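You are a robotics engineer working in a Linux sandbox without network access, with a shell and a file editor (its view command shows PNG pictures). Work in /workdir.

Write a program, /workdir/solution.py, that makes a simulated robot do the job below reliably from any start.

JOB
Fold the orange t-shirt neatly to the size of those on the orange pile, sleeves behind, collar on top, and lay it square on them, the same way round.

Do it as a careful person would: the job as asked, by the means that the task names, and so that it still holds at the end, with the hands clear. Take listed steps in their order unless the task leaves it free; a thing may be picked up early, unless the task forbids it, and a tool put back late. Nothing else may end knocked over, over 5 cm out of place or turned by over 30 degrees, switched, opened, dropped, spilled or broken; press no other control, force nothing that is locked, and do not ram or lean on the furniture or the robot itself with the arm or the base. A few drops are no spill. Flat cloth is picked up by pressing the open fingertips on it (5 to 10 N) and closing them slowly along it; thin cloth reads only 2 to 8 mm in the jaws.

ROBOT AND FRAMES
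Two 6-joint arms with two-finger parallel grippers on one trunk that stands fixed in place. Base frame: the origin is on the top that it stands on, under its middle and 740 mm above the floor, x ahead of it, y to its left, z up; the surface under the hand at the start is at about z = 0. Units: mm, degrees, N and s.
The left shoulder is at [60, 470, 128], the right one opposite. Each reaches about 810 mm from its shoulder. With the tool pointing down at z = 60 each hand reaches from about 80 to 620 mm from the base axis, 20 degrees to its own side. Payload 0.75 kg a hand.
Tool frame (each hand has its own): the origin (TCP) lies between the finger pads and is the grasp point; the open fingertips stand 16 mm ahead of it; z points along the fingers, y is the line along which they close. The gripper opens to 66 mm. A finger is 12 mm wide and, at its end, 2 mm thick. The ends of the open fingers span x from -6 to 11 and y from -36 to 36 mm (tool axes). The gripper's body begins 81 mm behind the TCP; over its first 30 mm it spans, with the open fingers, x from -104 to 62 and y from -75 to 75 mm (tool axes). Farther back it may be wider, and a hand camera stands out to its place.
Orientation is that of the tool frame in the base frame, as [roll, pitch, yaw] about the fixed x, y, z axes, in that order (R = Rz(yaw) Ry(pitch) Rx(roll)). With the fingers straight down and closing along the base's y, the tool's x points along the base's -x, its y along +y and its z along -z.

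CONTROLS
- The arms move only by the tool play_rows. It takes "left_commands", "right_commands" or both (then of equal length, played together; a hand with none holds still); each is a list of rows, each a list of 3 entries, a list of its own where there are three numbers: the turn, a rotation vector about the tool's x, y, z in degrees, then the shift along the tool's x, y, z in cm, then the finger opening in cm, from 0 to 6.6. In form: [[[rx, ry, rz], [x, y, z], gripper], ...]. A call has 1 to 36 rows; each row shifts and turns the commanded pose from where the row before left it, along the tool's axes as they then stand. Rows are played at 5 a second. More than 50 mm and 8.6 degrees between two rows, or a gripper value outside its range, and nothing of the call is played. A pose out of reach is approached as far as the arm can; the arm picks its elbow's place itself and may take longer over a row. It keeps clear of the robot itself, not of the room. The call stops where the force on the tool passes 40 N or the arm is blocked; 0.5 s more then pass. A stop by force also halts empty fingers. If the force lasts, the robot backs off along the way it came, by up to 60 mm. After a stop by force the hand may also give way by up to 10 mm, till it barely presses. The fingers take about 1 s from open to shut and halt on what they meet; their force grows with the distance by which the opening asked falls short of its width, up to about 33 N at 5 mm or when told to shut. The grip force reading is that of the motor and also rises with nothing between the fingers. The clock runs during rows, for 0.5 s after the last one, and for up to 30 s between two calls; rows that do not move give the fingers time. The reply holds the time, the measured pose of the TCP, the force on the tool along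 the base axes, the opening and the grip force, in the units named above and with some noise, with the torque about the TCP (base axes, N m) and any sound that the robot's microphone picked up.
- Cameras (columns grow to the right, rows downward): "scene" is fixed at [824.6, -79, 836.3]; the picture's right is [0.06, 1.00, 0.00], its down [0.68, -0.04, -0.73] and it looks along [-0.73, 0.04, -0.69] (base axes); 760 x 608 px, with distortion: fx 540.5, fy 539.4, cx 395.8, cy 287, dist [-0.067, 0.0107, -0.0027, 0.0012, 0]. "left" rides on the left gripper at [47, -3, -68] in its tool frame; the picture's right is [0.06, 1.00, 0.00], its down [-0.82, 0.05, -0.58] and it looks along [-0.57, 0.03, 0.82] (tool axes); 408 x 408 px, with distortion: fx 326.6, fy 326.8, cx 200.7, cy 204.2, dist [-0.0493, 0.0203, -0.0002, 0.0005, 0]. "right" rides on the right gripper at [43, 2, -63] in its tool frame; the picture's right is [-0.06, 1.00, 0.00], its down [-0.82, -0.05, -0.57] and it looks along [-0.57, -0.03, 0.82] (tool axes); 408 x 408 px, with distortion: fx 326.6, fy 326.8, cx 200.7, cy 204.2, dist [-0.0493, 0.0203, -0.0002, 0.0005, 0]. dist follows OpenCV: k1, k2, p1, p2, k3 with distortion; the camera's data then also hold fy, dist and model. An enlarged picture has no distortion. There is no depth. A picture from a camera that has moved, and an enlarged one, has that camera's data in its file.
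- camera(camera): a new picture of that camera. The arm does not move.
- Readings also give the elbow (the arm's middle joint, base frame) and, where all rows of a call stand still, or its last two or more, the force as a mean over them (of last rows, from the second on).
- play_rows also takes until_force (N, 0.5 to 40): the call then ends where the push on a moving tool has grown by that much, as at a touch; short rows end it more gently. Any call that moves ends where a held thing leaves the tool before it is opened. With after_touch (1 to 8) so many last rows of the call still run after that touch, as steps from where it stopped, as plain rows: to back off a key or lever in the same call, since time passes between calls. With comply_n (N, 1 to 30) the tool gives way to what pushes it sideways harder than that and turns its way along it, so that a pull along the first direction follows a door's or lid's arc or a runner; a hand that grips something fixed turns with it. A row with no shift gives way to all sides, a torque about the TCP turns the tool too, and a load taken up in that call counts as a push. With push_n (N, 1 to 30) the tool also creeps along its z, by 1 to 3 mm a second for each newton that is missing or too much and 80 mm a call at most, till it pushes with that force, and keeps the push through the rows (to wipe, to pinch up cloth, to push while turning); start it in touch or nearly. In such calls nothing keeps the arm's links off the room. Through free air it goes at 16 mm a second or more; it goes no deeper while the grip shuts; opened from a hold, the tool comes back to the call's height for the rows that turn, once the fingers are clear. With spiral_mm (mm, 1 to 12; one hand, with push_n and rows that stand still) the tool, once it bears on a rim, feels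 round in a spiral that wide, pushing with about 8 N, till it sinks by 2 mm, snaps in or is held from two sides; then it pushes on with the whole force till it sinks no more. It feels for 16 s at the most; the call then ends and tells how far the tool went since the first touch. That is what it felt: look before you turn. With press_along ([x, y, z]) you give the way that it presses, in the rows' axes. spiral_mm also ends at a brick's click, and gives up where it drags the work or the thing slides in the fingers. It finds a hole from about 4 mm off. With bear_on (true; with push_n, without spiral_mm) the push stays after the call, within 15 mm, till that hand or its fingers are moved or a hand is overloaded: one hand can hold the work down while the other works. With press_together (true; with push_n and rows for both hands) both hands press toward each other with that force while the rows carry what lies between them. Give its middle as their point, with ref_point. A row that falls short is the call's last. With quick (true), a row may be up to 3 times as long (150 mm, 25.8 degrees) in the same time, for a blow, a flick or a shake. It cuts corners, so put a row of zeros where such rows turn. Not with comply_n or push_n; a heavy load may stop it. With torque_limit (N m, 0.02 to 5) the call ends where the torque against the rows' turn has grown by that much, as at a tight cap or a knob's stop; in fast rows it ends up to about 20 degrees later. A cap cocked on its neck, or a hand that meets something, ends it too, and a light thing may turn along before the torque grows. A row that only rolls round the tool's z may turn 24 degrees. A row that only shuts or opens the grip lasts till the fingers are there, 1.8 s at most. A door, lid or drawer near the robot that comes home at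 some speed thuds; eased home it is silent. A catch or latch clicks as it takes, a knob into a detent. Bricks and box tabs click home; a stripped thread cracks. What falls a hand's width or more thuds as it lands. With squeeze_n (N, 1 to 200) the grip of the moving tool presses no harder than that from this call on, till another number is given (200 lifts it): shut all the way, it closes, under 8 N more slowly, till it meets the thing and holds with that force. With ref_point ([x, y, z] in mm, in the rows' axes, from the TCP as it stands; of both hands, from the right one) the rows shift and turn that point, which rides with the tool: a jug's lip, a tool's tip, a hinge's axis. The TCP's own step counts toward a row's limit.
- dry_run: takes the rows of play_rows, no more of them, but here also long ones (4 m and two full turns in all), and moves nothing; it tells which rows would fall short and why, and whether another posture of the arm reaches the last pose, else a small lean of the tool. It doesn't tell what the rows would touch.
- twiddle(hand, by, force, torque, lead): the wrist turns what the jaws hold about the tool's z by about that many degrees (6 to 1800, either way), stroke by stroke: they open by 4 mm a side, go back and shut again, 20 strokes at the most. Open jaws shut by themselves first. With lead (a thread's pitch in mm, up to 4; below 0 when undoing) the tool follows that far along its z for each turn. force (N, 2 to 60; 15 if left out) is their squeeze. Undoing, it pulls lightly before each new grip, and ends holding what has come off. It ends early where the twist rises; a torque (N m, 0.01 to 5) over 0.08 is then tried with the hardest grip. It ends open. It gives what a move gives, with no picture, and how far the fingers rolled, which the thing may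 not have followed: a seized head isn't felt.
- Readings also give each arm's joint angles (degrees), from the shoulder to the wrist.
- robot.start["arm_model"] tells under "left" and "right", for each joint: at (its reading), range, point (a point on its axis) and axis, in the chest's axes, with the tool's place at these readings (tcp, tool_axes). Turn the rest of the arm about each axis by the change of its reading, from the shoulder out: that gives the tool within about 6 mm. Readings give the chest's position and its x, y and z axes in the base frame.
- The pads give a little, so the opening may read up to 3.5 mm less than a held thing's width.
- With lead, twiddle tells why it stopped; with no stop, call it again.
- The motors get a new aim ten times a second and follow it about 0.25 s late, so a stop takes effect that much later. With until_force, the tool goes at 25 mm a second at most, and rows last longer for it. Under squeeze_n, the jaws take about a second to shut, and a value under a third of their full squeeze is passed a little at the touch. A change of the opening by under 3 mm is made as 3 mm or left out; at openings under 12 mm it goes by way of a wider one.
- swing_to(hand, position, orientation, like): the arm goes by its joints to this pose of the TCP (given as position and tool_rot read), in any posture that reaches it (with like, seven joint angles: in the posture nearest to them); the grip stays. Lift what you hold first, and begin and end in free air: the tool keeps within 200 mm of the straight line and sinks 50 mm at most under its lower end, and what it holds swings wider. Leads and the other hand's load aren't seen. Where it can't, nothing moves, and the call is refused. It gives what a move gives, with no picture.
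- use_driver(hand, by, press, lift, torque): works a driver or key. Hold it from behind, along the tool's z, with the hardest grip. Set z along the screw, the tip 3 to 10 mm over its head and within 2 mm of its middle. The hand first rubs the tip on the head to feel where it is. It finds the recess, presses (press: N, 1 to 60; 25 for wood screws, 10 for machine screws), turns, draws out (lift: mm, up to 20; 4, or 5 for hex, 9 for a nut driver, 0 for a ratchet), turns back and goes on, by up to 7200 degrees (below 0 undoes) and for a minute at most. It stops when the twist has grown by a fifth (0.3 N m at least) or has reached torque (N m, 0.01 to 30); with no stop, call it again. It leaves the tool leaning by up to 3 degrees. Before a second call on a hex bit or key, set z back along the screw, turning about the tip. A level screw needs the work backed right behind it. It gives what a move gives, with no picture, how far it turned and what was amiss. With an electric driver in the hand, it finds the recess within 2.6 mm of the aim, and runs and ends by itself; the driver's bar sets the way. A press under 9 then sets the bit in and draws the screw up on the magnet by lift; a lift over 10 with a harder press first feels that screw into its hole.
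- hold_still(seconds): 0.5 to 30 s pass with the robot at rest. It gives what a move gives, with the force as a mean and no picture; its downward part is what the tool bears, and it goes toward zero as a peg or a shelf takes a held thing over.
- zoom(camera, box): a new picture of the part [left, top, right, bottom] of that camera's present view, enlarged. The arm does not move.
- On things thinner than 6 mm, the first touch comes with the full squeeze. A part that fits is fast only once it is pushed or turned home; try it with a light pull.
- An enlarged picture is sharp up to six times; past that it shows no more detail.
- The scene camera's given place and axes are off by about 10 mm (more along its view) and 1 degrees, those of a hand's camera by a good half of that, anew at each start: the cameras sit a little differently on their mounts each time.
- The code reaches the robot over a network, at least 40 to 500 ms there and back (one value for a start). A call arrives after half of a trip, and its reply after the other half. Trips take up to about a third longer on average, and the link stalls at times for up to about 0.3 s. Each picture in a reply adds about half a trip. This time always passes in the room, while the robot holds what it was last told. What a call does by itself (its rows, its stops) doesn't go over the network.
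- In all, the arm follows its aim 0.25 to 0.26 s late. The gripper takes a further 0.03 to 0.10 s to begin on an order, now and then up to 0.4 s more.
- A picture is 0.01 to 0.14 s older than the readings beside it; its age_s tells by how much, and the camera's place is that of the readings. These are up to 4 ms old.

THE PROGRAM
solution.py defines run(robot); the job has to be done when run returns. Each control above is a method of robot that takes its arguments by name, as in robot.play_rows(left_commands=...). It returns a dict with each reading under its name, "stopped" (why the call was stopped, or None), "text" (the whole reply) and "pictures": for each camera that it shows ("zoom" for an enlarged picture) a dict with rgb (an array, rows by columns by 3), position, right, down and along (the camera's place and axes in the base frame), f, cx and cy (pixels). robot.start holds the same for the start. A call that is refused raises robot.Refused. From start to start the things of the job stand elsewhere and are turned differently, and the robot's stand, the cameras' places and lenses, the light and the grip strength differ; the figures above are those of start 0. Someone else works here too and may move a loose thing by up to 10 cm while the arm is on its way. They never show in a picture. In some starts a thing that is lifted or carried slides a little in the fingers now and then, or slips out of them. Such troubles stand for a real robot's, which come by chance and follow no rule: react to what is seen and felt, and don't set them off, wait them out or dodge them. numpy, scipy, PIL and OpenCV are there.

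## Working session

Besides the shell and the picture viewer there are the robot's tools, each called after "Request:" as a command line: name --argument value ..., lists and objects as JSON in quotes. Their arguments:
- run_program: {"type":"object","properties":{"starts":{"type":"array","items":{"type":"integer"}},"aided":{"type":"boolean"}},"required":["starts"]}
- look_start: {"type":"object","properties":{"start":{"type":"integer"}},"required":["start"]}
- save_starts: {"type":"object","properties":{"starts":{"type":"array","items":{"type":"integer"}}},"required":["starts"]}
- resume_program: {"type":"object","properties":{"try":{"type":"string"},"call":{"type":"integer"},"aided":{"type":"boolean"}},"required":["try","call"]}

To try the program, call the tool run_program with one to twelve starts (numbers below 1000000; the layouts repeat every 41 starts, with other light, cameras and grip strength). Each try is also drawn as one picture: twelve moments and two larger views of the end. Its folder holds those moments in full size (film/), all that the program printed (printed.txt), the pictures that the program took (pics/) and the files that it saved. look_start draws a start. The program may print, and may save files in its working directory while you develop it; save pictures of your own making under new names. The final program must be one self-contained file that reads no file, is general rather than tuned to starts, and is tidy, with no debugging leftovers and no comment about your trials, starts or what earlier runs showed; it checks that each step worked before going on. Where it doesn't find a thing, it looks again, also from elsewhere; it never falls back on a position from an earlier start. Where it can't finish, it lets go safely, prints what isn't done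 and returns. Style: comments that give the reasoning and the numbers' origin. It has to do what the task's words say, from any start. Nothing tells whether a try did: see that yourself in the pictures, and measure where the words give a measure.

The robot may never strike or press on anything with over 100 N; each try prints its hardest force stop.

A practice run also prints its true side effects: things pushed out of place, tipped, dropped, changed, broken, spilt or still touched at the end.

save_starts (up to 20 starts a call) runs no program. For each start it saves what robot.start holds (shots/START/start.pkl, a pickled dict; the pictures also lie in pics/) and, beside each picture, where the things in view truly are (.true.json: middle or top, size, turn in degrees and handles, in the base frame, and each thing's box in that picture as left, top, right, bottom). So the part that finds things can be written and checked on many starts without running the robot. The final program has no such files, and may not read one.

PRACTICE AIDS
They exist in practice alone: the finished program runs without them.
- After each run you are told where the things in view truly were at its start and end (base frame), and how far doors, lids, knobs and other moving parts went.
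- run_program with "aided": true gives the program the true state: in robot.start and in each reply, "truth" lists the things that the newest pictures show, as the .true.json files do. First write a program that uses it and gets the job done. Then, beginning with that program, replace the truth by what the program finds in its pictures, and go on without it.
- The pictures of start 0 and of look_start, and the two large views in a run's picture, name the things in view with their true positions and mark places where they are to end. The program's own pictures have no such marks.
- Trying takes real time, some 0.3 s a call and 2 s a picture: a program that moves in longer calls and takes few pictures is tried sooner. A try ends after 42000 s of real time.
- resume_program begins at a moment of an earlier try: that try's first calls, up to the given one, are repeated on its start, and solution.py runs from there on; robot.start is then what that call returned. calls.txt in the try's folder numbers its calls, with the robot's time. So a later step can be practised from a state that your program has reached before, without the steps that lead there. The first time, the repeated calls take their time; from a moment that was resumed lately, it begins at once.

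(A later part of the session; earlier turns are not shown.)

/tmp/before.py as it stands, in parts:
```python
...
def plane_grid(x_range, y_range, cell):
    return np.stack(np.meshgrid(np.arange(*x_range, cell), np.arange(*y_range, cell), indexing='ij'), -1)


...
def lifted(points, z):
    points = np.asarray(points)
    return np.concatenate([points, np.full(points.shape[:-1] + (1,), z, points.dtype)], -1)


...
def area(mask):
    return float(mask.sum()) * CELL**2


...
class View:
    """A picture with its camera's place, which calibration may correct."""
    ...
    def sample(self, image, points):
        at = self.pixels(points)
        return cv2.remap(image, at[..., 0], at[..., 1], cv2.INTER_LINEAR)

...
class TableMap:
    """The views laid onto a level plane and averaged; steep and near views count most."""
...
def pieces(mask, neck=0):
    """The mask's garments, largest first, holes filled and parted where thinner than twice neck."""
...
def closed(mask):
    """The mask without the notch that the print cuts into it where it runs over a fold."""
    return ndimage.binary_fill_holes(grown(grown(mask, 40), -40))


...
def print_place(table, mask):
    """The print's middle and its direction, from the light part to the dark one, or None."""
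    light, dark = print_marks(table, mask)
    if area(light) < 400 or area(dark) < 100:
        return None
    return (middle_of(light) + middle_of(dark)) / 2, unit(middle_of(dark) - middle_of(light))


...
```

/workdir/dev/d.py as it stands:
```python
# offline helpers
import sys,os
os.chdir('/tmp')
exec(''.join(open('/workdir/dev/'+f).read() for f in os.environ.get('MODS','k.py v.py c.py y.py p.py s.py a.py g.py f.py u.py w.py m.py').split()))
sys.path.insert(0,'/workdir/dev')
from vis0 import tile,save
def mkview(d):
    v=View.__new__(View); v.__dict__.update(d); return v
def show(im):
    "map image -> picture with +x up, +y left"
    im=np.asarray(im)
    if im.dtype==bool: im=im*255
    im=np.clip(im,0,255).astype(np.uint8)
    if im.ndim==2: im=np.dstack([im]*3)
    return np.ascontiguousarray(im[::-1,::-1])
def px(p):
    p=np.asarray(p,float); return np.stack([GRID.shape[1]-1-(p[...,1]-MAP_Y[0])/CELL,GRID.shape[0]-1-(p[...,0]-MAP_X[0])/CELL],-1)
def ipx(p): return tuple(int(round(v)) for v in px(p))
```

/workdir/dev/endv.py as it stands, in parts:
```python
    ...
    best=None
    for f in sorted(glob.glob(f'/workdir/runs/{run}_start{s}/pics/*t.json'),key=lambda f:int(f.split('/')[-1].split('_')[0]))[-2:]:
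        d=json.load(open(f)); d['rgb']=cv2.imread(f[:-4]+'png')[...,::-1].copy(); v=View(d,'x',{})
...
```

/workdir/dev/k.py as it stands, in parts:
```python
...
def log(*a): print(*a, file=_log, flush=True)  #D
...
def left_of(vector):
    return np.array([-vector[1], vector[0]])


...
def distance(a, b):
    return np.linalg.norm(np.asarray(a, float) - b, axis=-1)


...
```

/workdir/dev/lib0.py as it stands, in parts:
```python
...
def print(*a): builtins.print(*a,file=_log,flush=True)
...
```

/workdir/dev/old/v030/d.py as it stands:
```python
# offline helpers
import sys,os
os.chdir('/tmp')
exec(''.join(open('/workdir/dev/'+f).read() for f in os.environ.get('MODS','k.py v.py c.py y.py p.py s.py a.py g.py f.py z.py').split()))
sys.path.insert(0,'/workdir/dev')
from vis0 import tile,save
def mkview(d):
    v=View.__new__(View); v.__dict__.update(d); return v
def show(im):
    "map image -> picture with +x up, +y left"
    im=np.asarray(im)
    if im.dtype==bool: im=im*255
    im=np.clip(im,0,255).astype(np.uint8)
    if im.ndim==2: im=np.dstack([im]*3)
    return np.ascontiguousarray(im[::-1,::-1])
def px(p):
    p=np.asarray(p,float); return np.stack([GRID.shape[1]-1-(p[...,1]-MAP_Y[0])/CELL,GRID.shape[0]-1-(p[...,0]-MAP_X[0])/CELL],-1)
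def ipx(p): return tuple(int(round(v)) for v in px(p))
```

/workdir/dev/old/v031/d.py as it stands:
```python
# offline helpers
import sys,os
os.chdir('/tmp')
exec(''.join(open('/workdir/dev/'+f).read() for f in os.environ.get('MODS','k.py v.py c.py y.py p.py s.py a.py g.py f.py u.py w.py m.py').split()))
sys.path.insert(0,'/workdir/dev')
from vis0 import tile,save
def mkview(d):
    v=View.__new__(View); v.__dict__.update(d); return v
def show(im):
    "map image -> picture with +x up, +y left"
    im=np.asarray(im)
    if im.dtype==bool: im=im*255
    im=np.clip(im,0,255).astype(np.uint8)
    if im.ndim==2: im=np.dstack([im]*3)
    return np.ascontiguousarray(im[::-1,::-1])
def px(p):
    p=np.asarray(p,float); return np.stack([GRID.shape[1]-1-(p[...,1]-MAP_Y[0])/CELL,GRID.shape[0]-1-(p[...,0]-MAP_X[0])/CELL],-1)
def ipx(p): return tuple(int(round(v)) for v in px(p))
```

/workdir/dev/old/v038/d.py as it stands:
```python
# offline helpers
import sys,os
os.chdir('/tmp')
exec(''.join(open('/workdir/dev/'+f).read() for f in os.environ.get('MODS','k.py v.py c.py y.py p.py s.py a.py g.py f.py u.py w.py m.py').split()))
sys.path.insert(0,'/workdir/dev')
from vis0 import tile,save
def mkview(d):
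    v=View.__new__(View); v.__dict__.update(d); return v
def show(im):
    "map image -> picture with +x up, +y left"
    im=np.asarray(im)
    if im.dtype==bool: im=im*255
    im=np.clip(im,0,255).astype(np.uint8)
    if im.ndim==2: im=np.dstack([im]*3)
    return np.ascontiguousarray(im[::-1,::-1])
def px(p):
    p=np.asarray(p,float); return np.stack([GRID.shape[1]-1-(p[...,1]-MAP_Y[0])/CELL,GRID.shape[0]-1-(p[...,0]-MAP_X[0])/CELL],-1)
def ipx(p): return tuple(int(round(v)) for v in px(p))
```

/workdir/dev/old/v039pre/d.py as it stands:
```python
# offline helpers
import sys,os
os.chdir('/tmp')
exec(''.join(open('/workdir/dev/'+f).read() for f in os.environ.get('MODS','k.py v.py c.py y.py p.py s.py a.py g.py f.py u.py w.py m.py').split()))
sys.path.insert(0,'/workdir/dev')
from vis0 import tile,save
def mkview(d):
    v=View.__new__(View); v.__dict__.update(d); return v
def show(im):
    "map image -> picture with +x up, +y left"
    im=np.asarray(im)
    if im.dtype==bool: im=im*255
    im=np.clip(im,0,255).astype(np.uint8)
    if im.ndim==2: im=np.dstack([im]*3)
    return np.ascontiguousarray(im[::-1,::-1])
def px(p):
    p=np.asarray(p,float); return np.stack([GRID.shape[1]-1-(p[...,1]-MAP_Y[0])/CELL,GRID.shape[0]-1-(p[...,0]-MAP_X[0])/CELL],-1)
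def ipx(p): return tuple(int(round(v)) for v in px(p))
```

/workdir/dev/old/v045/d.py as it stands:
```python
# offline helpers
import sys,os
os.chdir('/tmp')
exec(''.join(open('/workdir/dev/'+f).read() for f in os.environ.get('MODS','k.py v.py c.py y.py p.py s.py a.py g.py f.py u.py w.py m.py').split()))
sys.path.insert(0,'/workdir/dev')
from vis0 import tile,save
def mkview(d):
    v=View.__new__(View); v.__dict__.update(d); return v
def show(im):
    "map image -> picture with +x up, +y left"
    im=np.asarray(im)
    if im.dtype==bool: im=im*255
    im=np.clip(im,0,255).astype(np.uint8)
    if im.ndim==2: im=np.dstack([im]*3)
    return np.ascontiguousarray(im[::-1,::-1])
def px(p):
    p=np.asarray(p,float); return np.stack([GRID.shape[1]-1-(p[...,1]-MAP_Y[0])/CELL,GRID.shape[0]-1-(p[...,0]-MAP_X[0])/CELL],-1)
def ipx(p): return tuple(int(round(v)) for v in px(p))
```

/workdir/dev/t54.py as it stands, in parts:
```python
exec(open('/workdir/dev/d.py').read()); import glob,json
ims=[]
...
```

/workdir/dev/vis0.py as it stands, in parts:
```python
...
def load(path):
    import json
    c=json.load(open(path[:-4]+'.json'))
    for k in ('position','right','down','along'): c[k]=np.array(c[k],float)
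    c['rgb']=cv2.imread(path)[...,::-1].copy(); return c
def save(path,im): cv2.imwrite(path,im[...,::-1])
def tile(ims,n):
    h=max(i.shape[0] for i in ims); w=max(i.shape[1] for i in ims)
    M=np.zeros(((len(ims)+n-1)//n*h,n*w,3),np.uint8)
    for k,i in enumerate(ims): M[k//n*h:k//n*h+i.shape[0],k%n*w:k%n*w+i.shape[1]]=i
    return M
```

View /tmp/a.png

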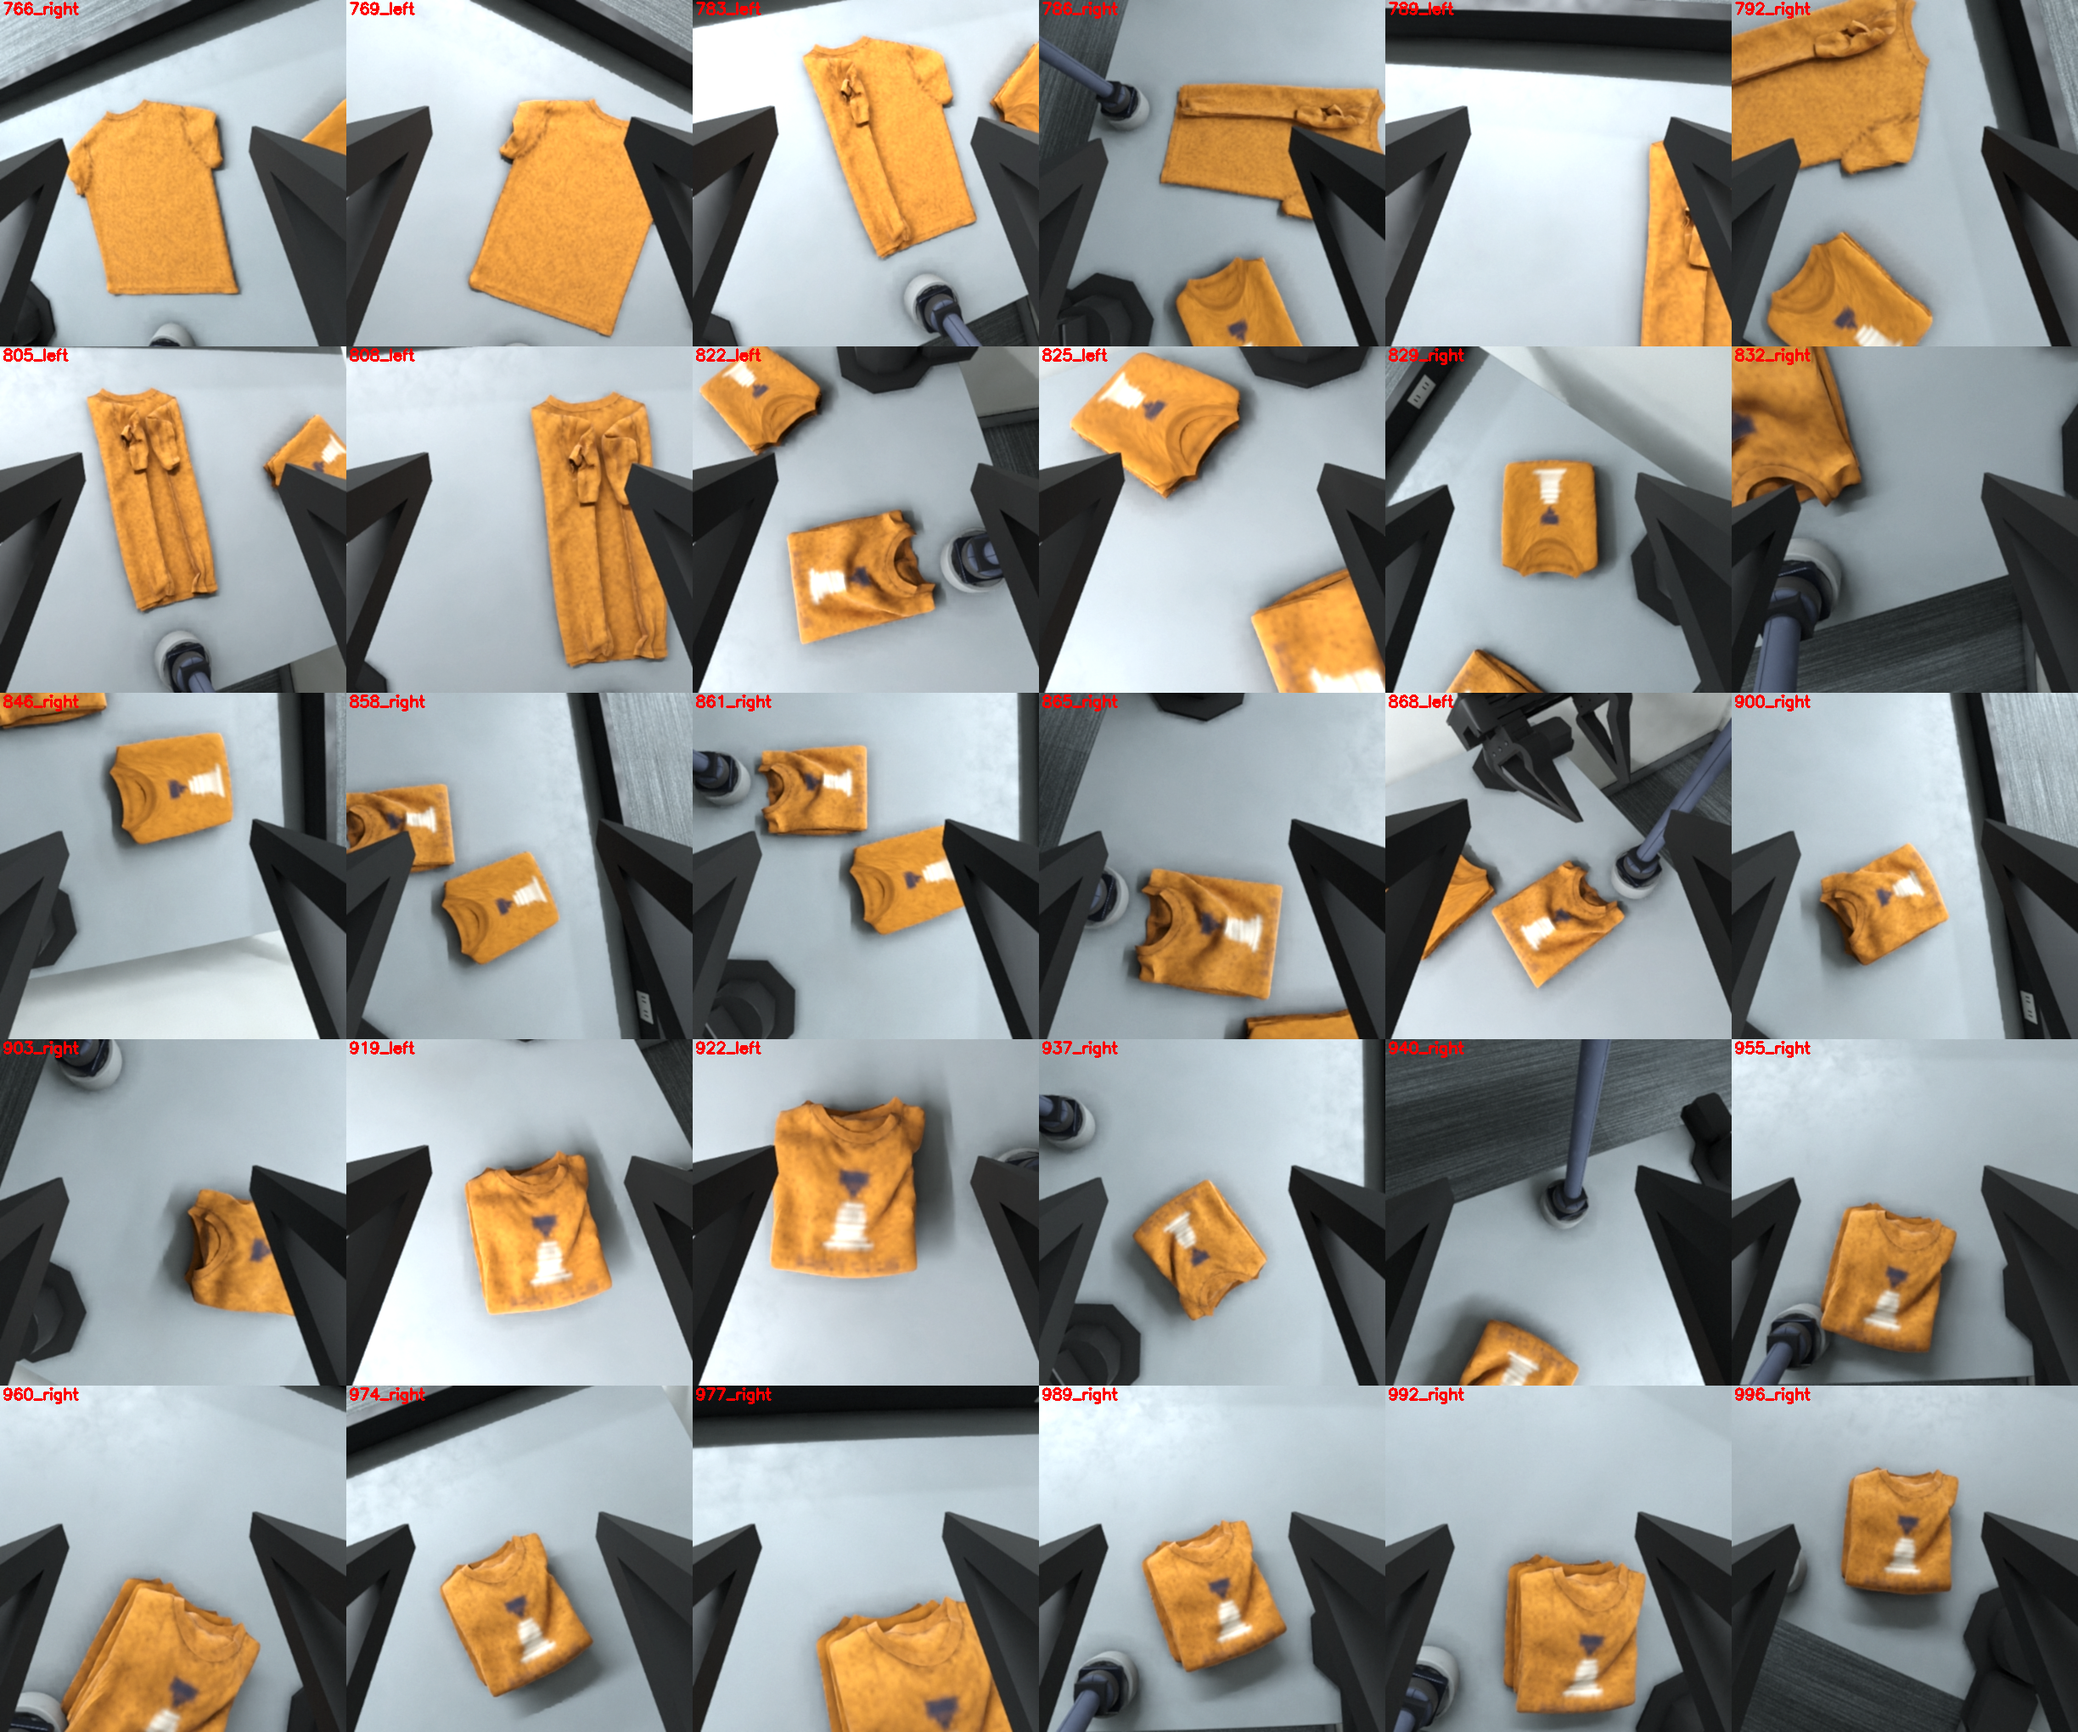

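```bash
cd /workdir/dev; sed -n 1,199p v.py
```

```text
# ---------------------------------------------------------------------------
# Pictures and the map of the table
# ---------------------------------------------------------------------------

CELL = 2.0                     # mm a map cell
MAP_X, MAP_Y = (-200.0, 780.0), (-720.0, 720.0)
CLOTH_Z = 3.0                  # height of cloth that lies flat
# What the left of the open fingers may hide in a hand's picture, in focal lengths from its middle.
FINGER_SHADOW = np.array([[-0.7, -0.19], [-0.35, -0.32], [-0.26, -0.2], [-0.26, 0.0], [-0.44, 0.7], [-0.7, 0.7]])


def plane_grid(x_range, y_range, cell):
    return np.stack(np.meshgrid(np.arange(*x_range, cell), np.arange(*y_range, cell), indexing='ij'), -1)


GRID = plane_grid(MAP_X, MAP_Y, CELL).astype(np.float32)


def lifted(points, z):
    points = np.asarray(points)
    return np.concatenate([points, np.full(points.shape[:-1] + (1,), z, points.dtype)], -1)


def map_value(image, points):
    """A map's values at points of the table, interpolated."""
    cells = (np.asarray(points, float) - (MAP_X[0], MAP_Y[0])) / CELL
    return ndimage.map_coordinates(image, np.moveaxis(cells, -1, 0), order=1, mode='nearest', output=float)


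def disc(mm):
    size = 2 * int(round(mm / CELL)) + 1
    return cv2.getStructuringElement(cv2.MORPH_ELLIPSE, (size, size))


def grown(mask, mm):
    change = cv2.dilate if mm > 0 else cv2.erode
    return change(mask.astype(np.uint8), disc(abs(mm))) > 0


def signed_distance(mask):
    """Distance in mm to the mask's outline, below 0 inside."""
    inside, outside = (cv2.distanceTransform(m.astype(np.uint8), cv2.DIST_L2, 5) for m in (mask, ~mask))
    return CELL * np.where(mask, 0.5 - inside, outside - 0.5)


def polygon_mask(corners):
    cells = (np.asarray(corners) - (MAP_X[0], MAP_Y[0])) / CELL
    mask = np.zeros(GRID.shape[:2], np.uint8)
    return cv2.fillPoly(mask, [np.round(16 * cells[:, ::-1]).astype(np.int32)], 1, shift=4) > 0


def outline(mask):
    """The points of a mask's outline, in order."""
    contours, _ = cv2.findContours(mask.astype(np.uint8), cv2.RETR_EXTERNAL, cv2.CHAIN_APPROX_NONE)
    cells = max(contours, key=len)[:, 0]
    return GRID[cells[:, 1], cells[:, 0]].astype(float)


def area(mask):
    return float(mask.sum()) * CELL**2


def is_orange(rgb):
    """By the ratios of the colours, so that neither light nor shade matters. Overexposed, it turns yellow."""
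    red, green, blue = np.moveaxis(cv2.GaussianBlur(rgb, (0, 0), 0.8).astype(np.float32), -1, 0)
    return (red - blue > 0.25 * (red + blue) + 5) & (green > 0.4 * red) & (green < np.where(red > 235, 256, 0.88 * red))


def behind_fingers(x, y):
    """Whether the open fingers may hide the direction (x, y, 1) of a hand's camera."""
    edge = np.interp(y, FINGER_SHADOW[1:5, 1], FINGER_SHADOW[1:5, 0])
    top = np.interp(-np.abs(x), FINGER_SHADOW[:2, 0], FINGER_SHADOW[:2, 1])
    return (-np.abs(x) < edge) & (y > top)


class View:
    """A picture with its camera's place, which calibration may correct."""

    def __init__(self, picture, camera, readings):
        self.rgb, self.camera, self.readings = picture['rgb'], camera, readings
        self.focal = np.array([picture['f'], picture.get('fy', picture['f'])])
        self.middle = np.array([picture['cx'], picture['cy']])
        self.bend = np.array(picture.get('dist', np.zeros(5)), float)
        self.given_position = np.array(picture['position'], float)
        self.given_axes = np.array([picture['right'], picture['down'], picture['along']], float).T
        self.position, self.axes = self.given_position, self.given_axes
        self.joints = dict(readings)

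    def corrected(self, errors):
        """The camera's place for its errors: six joint offsets, a turn and a shift on the mount."""
        slip = Rotation.from_rotvec(errors[6:9], degrees=True).as_matrix()
        if self.camera not in HANDS:
            return self.given_position + self.given_axes @ errors[9:], self.given_axes @ slip
        _, _, tcp, axes = forward(self.camera, self.readings[self.camera] + np.array([np.zeros(6), errors[:6]]))
        change = axes[1] @ axes[0].T
        position = tcp[1] + change @ (self.given_position + self.given_axes @ errors[9:] - tcp[0])
        return position, change @ self.given_axes @ slip

    def correct(self, errors):
        self.position, self.axes = self.corrected(errors[self.camera])
        self.joints = {hand: self.readings[hand] + errors[hand][:6] for hand in HANDS}
        return self

    def pixels(self, points):
        """Where points of the room show; far off the picture for those that cannot show."""
        local = (points - self.position.astype(points.dtype)) @ self.axes.astype(points.dtype)
        depth = np.maximum(local[..., 2], 1)
        x, y = local[..., 0] / depth, local[..., 1] / depth
        k1, k2, p1, p2 = map(float, self.bend[:4])
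        r2 = np.minimum(x * x + y * y, 4)
        scale = 1 + k1 * r2 + k2 * r2 * r2
        bent = np.stack([x * scale + 2 * p1 * x * y + p2 * (r2 + 2 * x * x),
                         y * scale + p1 * (r2 + 2 * y * y) + 2 * p2 * x * y], -1)
        return np.where((r2 < 1.5)[..., None], bent * self.focal + self.middle, -1e4).astype(np.float32)

    def sample(self, image, points):
        at = self.pixels(points)
        return cv2.remap(image, at[..., 0], at[..., 1], cv2.INTER_LINEAR)

    def unhidden(self):
        """1 for the pixels that the robot does not cover, else 0."""
        rows, columns = self.rgb.shape[:2]
        clear = np.zeros((rows, columns), np.uint8)
        clear[2:-2, 2:-2] = 1
        if self.camera in HANDS:
            x, y = np.moveaxis((plane_grid((0, columns), (0, rows), 1) - self.middle) / self.focal, -1, 0)
            clear[behind_fingers(x, y).T] = 0
        parts = [([0, 0, z], POLE_RADIUS - 6) for z in range(90, 560, 12)]
        parts += [([0, 0, z], POLE_FOOT_RADIUS - 8) for z in (30, 60)] + [([0, 0, 620], POLE_HEAD[1])]
        for hand in HANDS:
            elbow = forward(hand, self.joints[hand])[0]
            parts += [(point, ARM_BALL) for point in between(SHOULDER[hand], elbow)]
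            parts += [(SHOULDER[hand] - [0, 0, down], 70) for down in (0, 70)]
            if hand != self.camera:
                parts += zip(balls(hand, self.joints[hand]), BALL_RADII + 8)
                parts.append((fingertip(hand, self.joints[hand]), 42))
        for centre, radius in parts:
            centre = np.array(centre, float)
            depth = (centre - self.position) @ self.axes[:, 2]
            at = self.pixels(centre)
            if depth > radius and at[0] > -1e3:
                cv2.circle(clear, (int(at[0]), int(at[1])), int(self.focal[0] * radius / depth), 0, -1)
        return clear


class TableMap:
    """The views laid onto a level plane and averaged; steep and near views count most."""

    def __init__(self, views=(), z=CLOTH_Z, pile=None):
        self.z, self.pile, self.views = z, pile, []
        self.weight = np.zeros(GRID.shape[:2], np.float32)
        self.sums = np.zeros(GRID.shape[:2] + (4,), np.float32)
        for view in views:
            self.add(view)

    def add(self, view):
        points = lifted(GRID, self.z)
        clear = view.unhidden()
        if self.pile is not None:
            box = view.pixels(self.pile.box(margin=3))
            if box.min() > -1e3:
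                cv2.fillConvexPoly(clear, cv2.convexHull(box.astype(np.int32)), 0)
        reach = distance(points, view.position).astype(np.float32)
        weight = (view.sample(clear.astype(np.float32), points) > 0.99) * (
            (view.position[2] - self.z) / reach)**8 * (400 / reach)**2
        layers = np.dstack([view.rgb, is_orange(view.rgb)]).astype(np.float32)
        self.weight += weight
        self.sums += weight[..., None] * view.sample(layers, points)
        self.views.append(view)

    @property
    def known(self):
        return self.weight > 0.01

    @property
    def well_seen(self):
        """Seen from less than about 40 degrees off the vertical."""
        return self.weight > 0.06

    @property
    def colour(self):
        return self.sums[..., :3] / np.maximum(self.weight, 1e-9)[..., None]

    @property
    def orange(self):
        return self.known & (self.sums[..., 3] > 0.5 * self.weight)

    def far_edge(self):
        """The x at which the light table top ends, at the dark floor or at a dark back rail;
        where neither shows, it goes on as far as the arms reach."""
        grey = np.where(self.known & ~grown(self.orange, 25), self.colour.mean(-1), np.nan)
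        grey = grey[:, np.abs(GRID[0, :, 1]) < 340]
        step = int(16 / CELL)
        ratios = grey[step:] / grey[:-step]
        seen = np.isfinite(ratios).sum(1)
        drops = ((ratios < 0.82).sum(1) > 0.5 * seen) & (seen > 30) & (GRID[step:, 0, 0] > 160)
        return float(GRID[step:, 0, 0][drops][0]) if drops.any() else 700.0
```

```bash
cd /workdir/dev; cat > relief.py <<'E'
# relief.py RUN: relief of the top face from the parallax between two of the last hand pictures
exec(open('/workdir/dev/d.py').read()); import glob,json
from itertools import combinations
ims=[]
for d in sorted(glob.glob(f'/workdir/runs/{sys.argv[1]}_start*')):
    vs=[]; fs=sorted(glob.glob(d+'/pics/*t.json'),key=lambda f:-int(f.split('/')[-1].split('_')[0])); last=None
    for f in fs[:5]:
        n=int(f.split('/')[-1].split('_')[0])
        if last and last-n>7: break
        last=n
        j=json.load(open(f)); j['rgb']=cv2.imread(f[:-4]+'png')[...,::-1].copy(); v=View(j,'x',{}); v.unhidden=lambda:np.ones((408,408),np.uint8)
        T=TableMap([v],70.); ps=pieces(T.orange)
        if not ps: continue
        m=closed(ps[0]); pp=print_place(T,m)
        if pp: vs.append((v,pp,area(m)))
    top=max(a for _,_,a in vs)
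    prs=list(combinations(vs,2))
    if not prs: print(d,'one view'); continue
    a,b=max(prs,key=lambda p:min(distance(p[0][0].position[:2],p[1][0].position[:2]),170)*(min(p[0][2],p[1][2])/top)**3)
    G=plane_grid((-125,145),(-115,115),1.)
    def rect(e):
        v,(c,up),_=e; P=lifted(c+G@np.array([up,left_of(up)]),70.); im=v.sample(v.rgb,P); r=(P-v.position)[...,:2]@np.array([up,left_of(up)]).T/(v.position[2]-70)
        g=np.log(im[...,:2].astype(np.float32).sum(-1)+20); g=cv2.GaussianBlur(g,(0,0),1.)-cv2.GaussianBlur(g,(0,0),4); g/=np.sqrt(cv2.GaussianBlur(g*g,(0,0),6))+.004
        return im,np.uint8(np.clip(128+45*g,0,255)),r
    (ia,ga,ra),(ib,gb,rb)=rect(a),rect(b)
    dis=cv2.DISOpticalFlow_create(2); dis.setFinestScale(0); dis.setPatchSize(16); fl=dis.calc(ga,gb,None)[...,::-1]
    base=rb-ra; h=(fl*base).sum(-1)/(base**2).sum(-1)
    inner=(G[...,0]>-72)&(G[...,0]<62)&(np.abs(G[...,1])<68)&(ia[...,0]>60)&(ib[...,0]>60)
    A=np.dstack([G,np.ones(h.shape)]); h=h-A@np.linalg.lstsq(A[inner],h[inner],rcond=None)[0]
    print(d[-12:],'base %.2f rms %.1f range %.0f'%(np.linalg.norm(base[inner].mean(0)),h[inner].std(),np.ptp(np.percentile(h[inner],[2,98]))))
    c=cv2.applyColorMap(np.uint8(np.clip(128+h*9,0,255)),cv2.COLORMAP_JET)[...,::-1]*inner[...,None]
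    im=np.ascontiguousarray(np.hstack([ia,c]).astype(np.uint8)); cv2.putText(im,d.split('start')[1],(3,16),0,.6,(255,0,0),2); ims.append(im)
save('/tmp/a.png',tile(ims,4))
E
python relief.py 046; python relief.py 050
```

```text
046_start223 base 0.00 rms 23.0 range 95
046_start228 base 0.45 rms 4.9 range 20
046_start231 base 0.31 rms 3.7 range 15
046_start232 base 0.00 rms 292.1 range 1409
046_start233 base 0.36 rms 3.4 range 12
046_start234 base 0.31 rms 5.0 range 19
046_start236 base 0.00 rms 28.0 range 115
046_start239 base 0.64 rms 2.6 range 10
046_start240 base 0.47 rms 3.4 range 13
046_start241 base 0.42 rms 4.3 range 14
046_start243 base 0.33 rms 7.4 range 39
/046_start40 base 0.00 rms 63.1 range 316
050_start247 base 0.49 rms 4.2 range 14
050_start248 base 0.38 rms 3.9 range 16
050_start249 base 0.40 rms 2.5 range 9
050_start250 base 0.36 rms 7.9 range 39
050_start251 base 0.12 rms 5.2 range 21
050_start252 base 0.40 rms 4.5 range 17
050_start253 base 0.53 rms 2.6 range 10
050_start254 base 0.00 rms 61.3 range 321
050_start255 base 0.00 rms 48.8 range 209
050_start256 base 0.10 rms 2.4 range 10
050_start257 base 0.41 rms 2.2 range 8
050_start258 base 0.50 rms 8.8 range 36
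```

View /tmp/a.png

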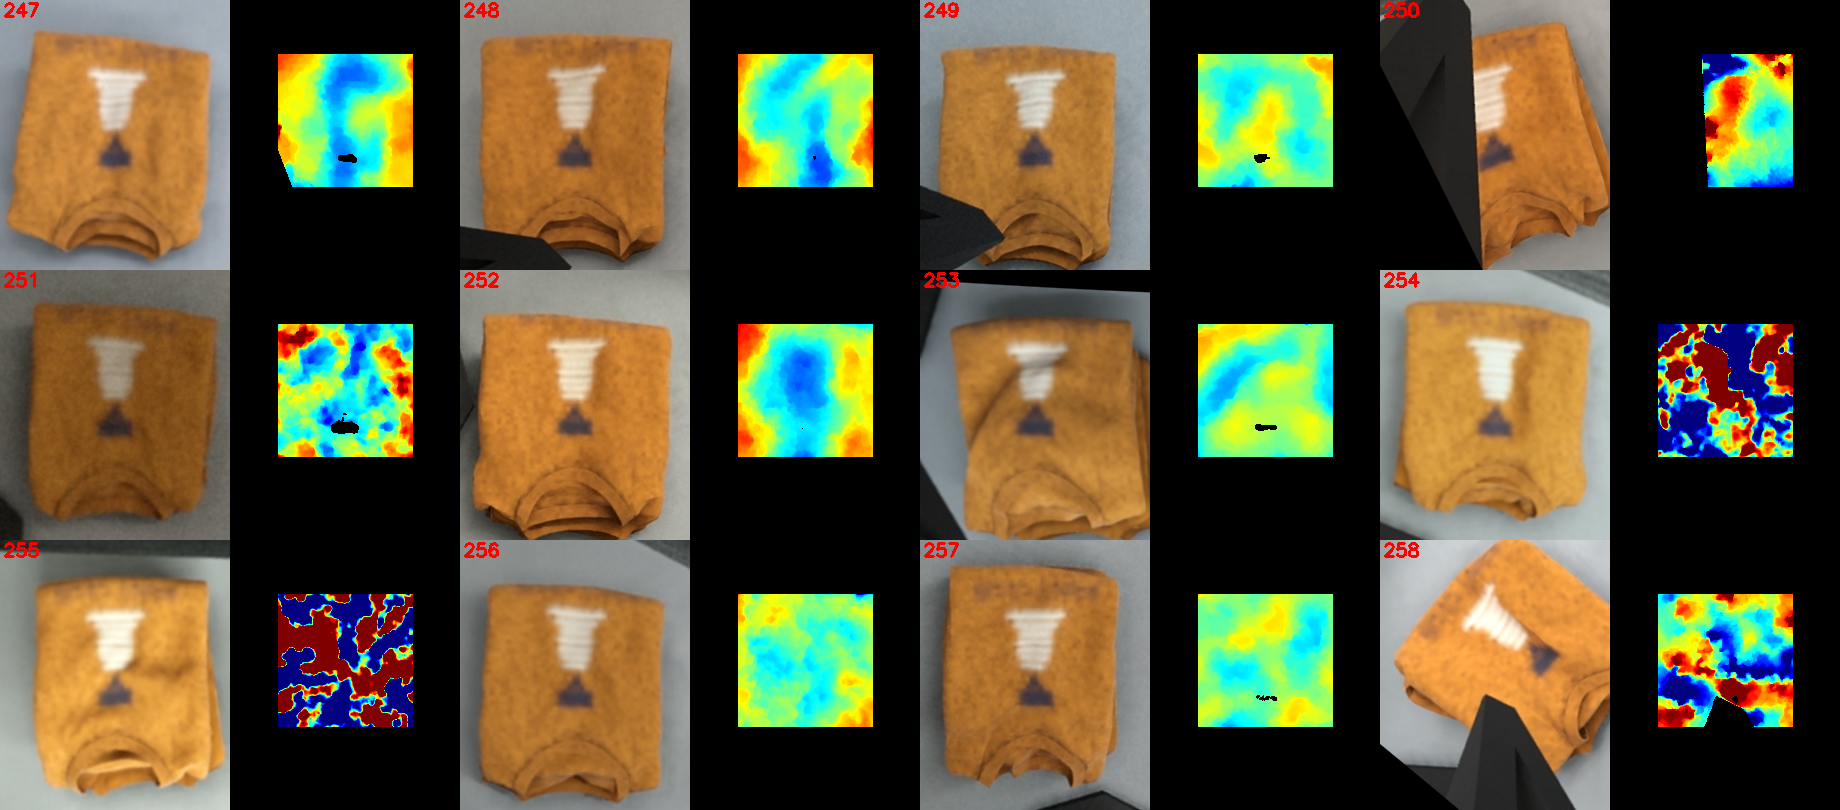

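```bash
cd /workdir/dev; for d in ../runs/03[89]_* ../runs/04[25]_*; do echo "$(basename $d): $(grep -h '  folded \|LAID\|  END\|MISFOLDED' $d/log.txt | sed 's/\[.*//; s/square [0-9.]*//' | tr -s ' ' | tr '\n' '|')"; done | cut -c1-330
```

```text
038_start14: 
038_start23:  folded 190 x 214 sticks 4 flaw 0.76 | LAID flaw 0.30 185 x 219 sticks 6 |
038_start26:  folded 218 x 224 sticks 4 flaw 1.53 |MISFOLDED| folded 188 x 217 sticks 3 flaw 0.63 | LAID flaw 0.28 188 x 219 sticks 3 |
038_start28:  folded 184 x 228 sticks 2 flaw 0.17 | LAID flaw 0.17 186 x 223 sticks 3 |
038_start29:  folded 189 x 223 sticks 4 flaw 0.37 | LAID flaw 0.41 190 x 231 sticks 4 |
038_start31:  folded 183 x 218 sticks 9 flaw 0.72 | LAID flaw 0.67 197 x 217 sticks 8 |
038_start32: 
038_start33:  folded 214 x 237 sticks 16 flaw 1.58 |MISFOLDED|MISFOLDED| folded 192 x 219 sticks 7 flaw 0.51 | LAID flaw 0.58 198 x 216 sticks 10 |
038_start34:  folded 184 x 209 sticks 7 flaw 0.85 | LAID flaw 0.51 183 x 223 sticks 5 |
038_start36:  folded 203 x 211 sticks 9 flaw 1.00 |MISFOLDED| folded 185 x 215 sticks 9 flaw 0.66 | LAID flaw 0.39 178 x 211 sticks 7 |
038_start38:  folded 182 x 220 sticks 6 flaw 0.48 | LAID flaw 0.32 183 x 221 sticks 6 |
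038_start39:  folded 193 x 217 sticks 14 flaw 0.99 | LAID flaw 0.56 191 x 225 sticks 11 |
039_start41:  folded 225 x 227 sticks 12 flaw 1.95 |MISFOLDED| folded 211 x 232 sticks 6 flaw 1.26 |MISFOLDED| folded 227 x 213 sticks 14 flaw 2.06 |MISFOLDED|
039_start42: MISFOLDED| folded 186 x 223 sticks 3 flaw 0.21 | LAID flaw 0.19 182 x 214 sticks 4 |
039_start43:  folded 189 x 218 sticks 3 flaw 0.59 |
039_start44:  folded 194 x 223 sticks 4 flaw 0.40 | LAID flaw 0.46 189 x 219 sticks 4 |
039_start45:  folded 177 x 213 sticks 3 flaw 0.34 | LAID flaw 0.31 178 x 218 sticks 3 |
039_start46:  folded 190 x 223 sticks 5 flaw 0.43 | LAID flaw 0.55 192 x 220 sticks 6 |
039_start47:  folded 209 x 226 sticks 19 flaw 1.36 |MISFOLDED| folded 209 x 232 sticks 10 flaw 1.09 |MISFOLDED| folded 212 x 234 sticks 16 flaw 1.26 |MISFOLDED| folded 208 x 220 sticks 7 flaw 1.07 |MISFOLDED|
039_start48:  folded 197 x 221 sticks 2 flaw 0.41 | LAID flaw 0.33 186 x 219 sticks 5 |
039_start49:  folded 194 x 219 sticks 7 flaw 0.51 | LAID flaw 0.48 195 x 217 sticks 4 |
039_start55: MISFOLDED|MISFOLDED| folded 192 x 231 sticks 3 flaw 0.33 | LAID flaw 0.32 185 x 220 sticks 4 |
039_start63: MISFOLDED|MISFOLDED|
039_start71:  folded 216 x 225 sticks 7 flaw 1.50 |MISFOLDED| folded 211 x 211 sticks 13 flaw 1.24 |MISFOLDED|
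042_start104: MISFOLDED| folded 214 x 216 sticks 18 flaw 1.49 |MISFOLDED|
042_start112:  folded 198 x 206 sticks 5 flaw 0.87 | LAID flaw 0.48 199 x 215 sticks 3 |
042_start52:  folded 177 x 217 sticks 4 flaw 0.51 | LAID flaw 0.40 175 x 210 sticks 2 |
042_start58:  folded 172 x 222 sticks 5 flaw 0.70 | LAID flaw 0.28 171 x 230 sticks 5 |
042_start62:  folded 176 x 235 sticks 5 flaw 0.43 | LAID flaw 0.41 181 x 230 sticks 5 |
042_start66:  folded 182 x 229 sticks 6 flaw 0.50 | LAID flaw 0.34 179 x 231 sticks 4 |
042_start74:  folded 170 x 212 sticks 4 flaw 0.73 | LAID flaw 0.40 171 x 220 sticks 8 |
042_start78:  folded 171 x 222 sticks 3 flaw 0.66 | LAID flaw 0.48 167 x 212 sticks 3 |
042_start82:  folded 177 x 226 sticks 17 flaw 1.21 |MISFOLDED| folded 179 x 219 sticks 5 flaw 0.47 | LAID flaw 0.24 179 x 218 sticks 3 |
042_start84:  folded 183 x 223 sticks 10 flaw 0.72 | LAID flaw 0.33 181 x 223 sticks 4 |
042_start88:  folded 184 x 222 sticks 6 flaw 0.43 | LAID flaw 0.40 185 x 223 sticks 7 |
042_start90:  folded 195 x 222 sticks 7 flaw 0.60 | LAID flaw 0.49 192 x 224 sticks 8 |
045_start125:  folded 178 x 222 sticks 3 flaw 0.21 | LAID flaw 0.31 175 x 214 sticks 4 |
045_start145: MISFOLDED| folded 206 x 210 sticks 10 flaw 1.20 |MISFOLDED| folded 194 x 207 sticks 8 flaw 0.73 | LAID flaw 0.45 197 x 213 sticks 5 |
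045_start153:  folded 193 x 206 sticks 8 flaw 0.76 | LAID flaw 0.48 189 x 210 sticks 9 |
045_start186:  folded 184 x 215 sticks 4 flaw 0.35 | LAID flaw 0.39 191 x 218 sticks 7 |
045_start51:  folded 180 x 219 sticks 2 flaw 0.15 | LAID flaw 0.34 177 x 221 sticks 6 |
045_start53:  folded 175 x 226 sticks 7 flaw 0.47 | LAID flaw 0.19 175 x 219 sticks 4 |
045_start60:  folded 179 x 222 sticks 5 flaw 0.33 | LAID flaw 0.21 181 x 221 sticks 4 |
045_start61:  folded 162 x 224 sticks 6 flaw 0.97 | LAID flaw 0.41 168 x 224 sticks 3 |
045_start73:  folded 193 x 220 sticks 18 flaw 1.32 |MISFOLDED| folded 170 x 215 sticks 8 flaw 0.54 | LAID flaw 0.26 171 x 214 sticks 5 |
045_start80:  folded 179 x 223 sticks 13 flaw 0.92 | LAID flaw 0.80 174 x 222 sticks 15 |
045_start85:  folded 170 x 230 sticks 7 flaw 0.52 | LAID flaw 0.39 169 x 223 sticks 2 |
045_start96:  folded 192 x 224 sticks 16 flaw 1.16 |MISFOLDED| folded 206 x 220 sticks 32 flaw 2.25 |MISFOLDED| folded 185 x 225 sticks 20 flaw 1.39 |MISFOLDED| folded 187 x 228 sticks 9 flaw 0.66 | LAID flaw 0.55 188 x 232 sticks 7 |
```

```bash
cd /workdir/dev; cat > seq.py <<'E'
# seq.py RUN starts: one small picture for each look
import sys,glob,cv2,numpy as np
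from vis0 import tile,save
ims=[]
for s in sys.argv[2:]:
    fs=sorted(glob.glob(f'/workdir/runs/{sys.argv[1]}_start{s}/pics/*t.png'),key=lambda f:int(f.split('/')[-1].split('_')[0])); last=0
    for f in fs:
        n=int(f.split('/')[-1].split('_')[0])
        if n>85 and n-last>7:
            im=cv2.resize(cv2.imread(f)[...,::-1],(150,150),interpolation=cv2.INTER_AREA); cv2.putText(im,f'{s}:{n}',(3,14),0,.5,(255,0,0),1); ims.append(im)
        last=n
save('/tmp/a.png',tile(ims,13))
E
python seq.py 050 254 255 258 250
```

```text
(no output)
```

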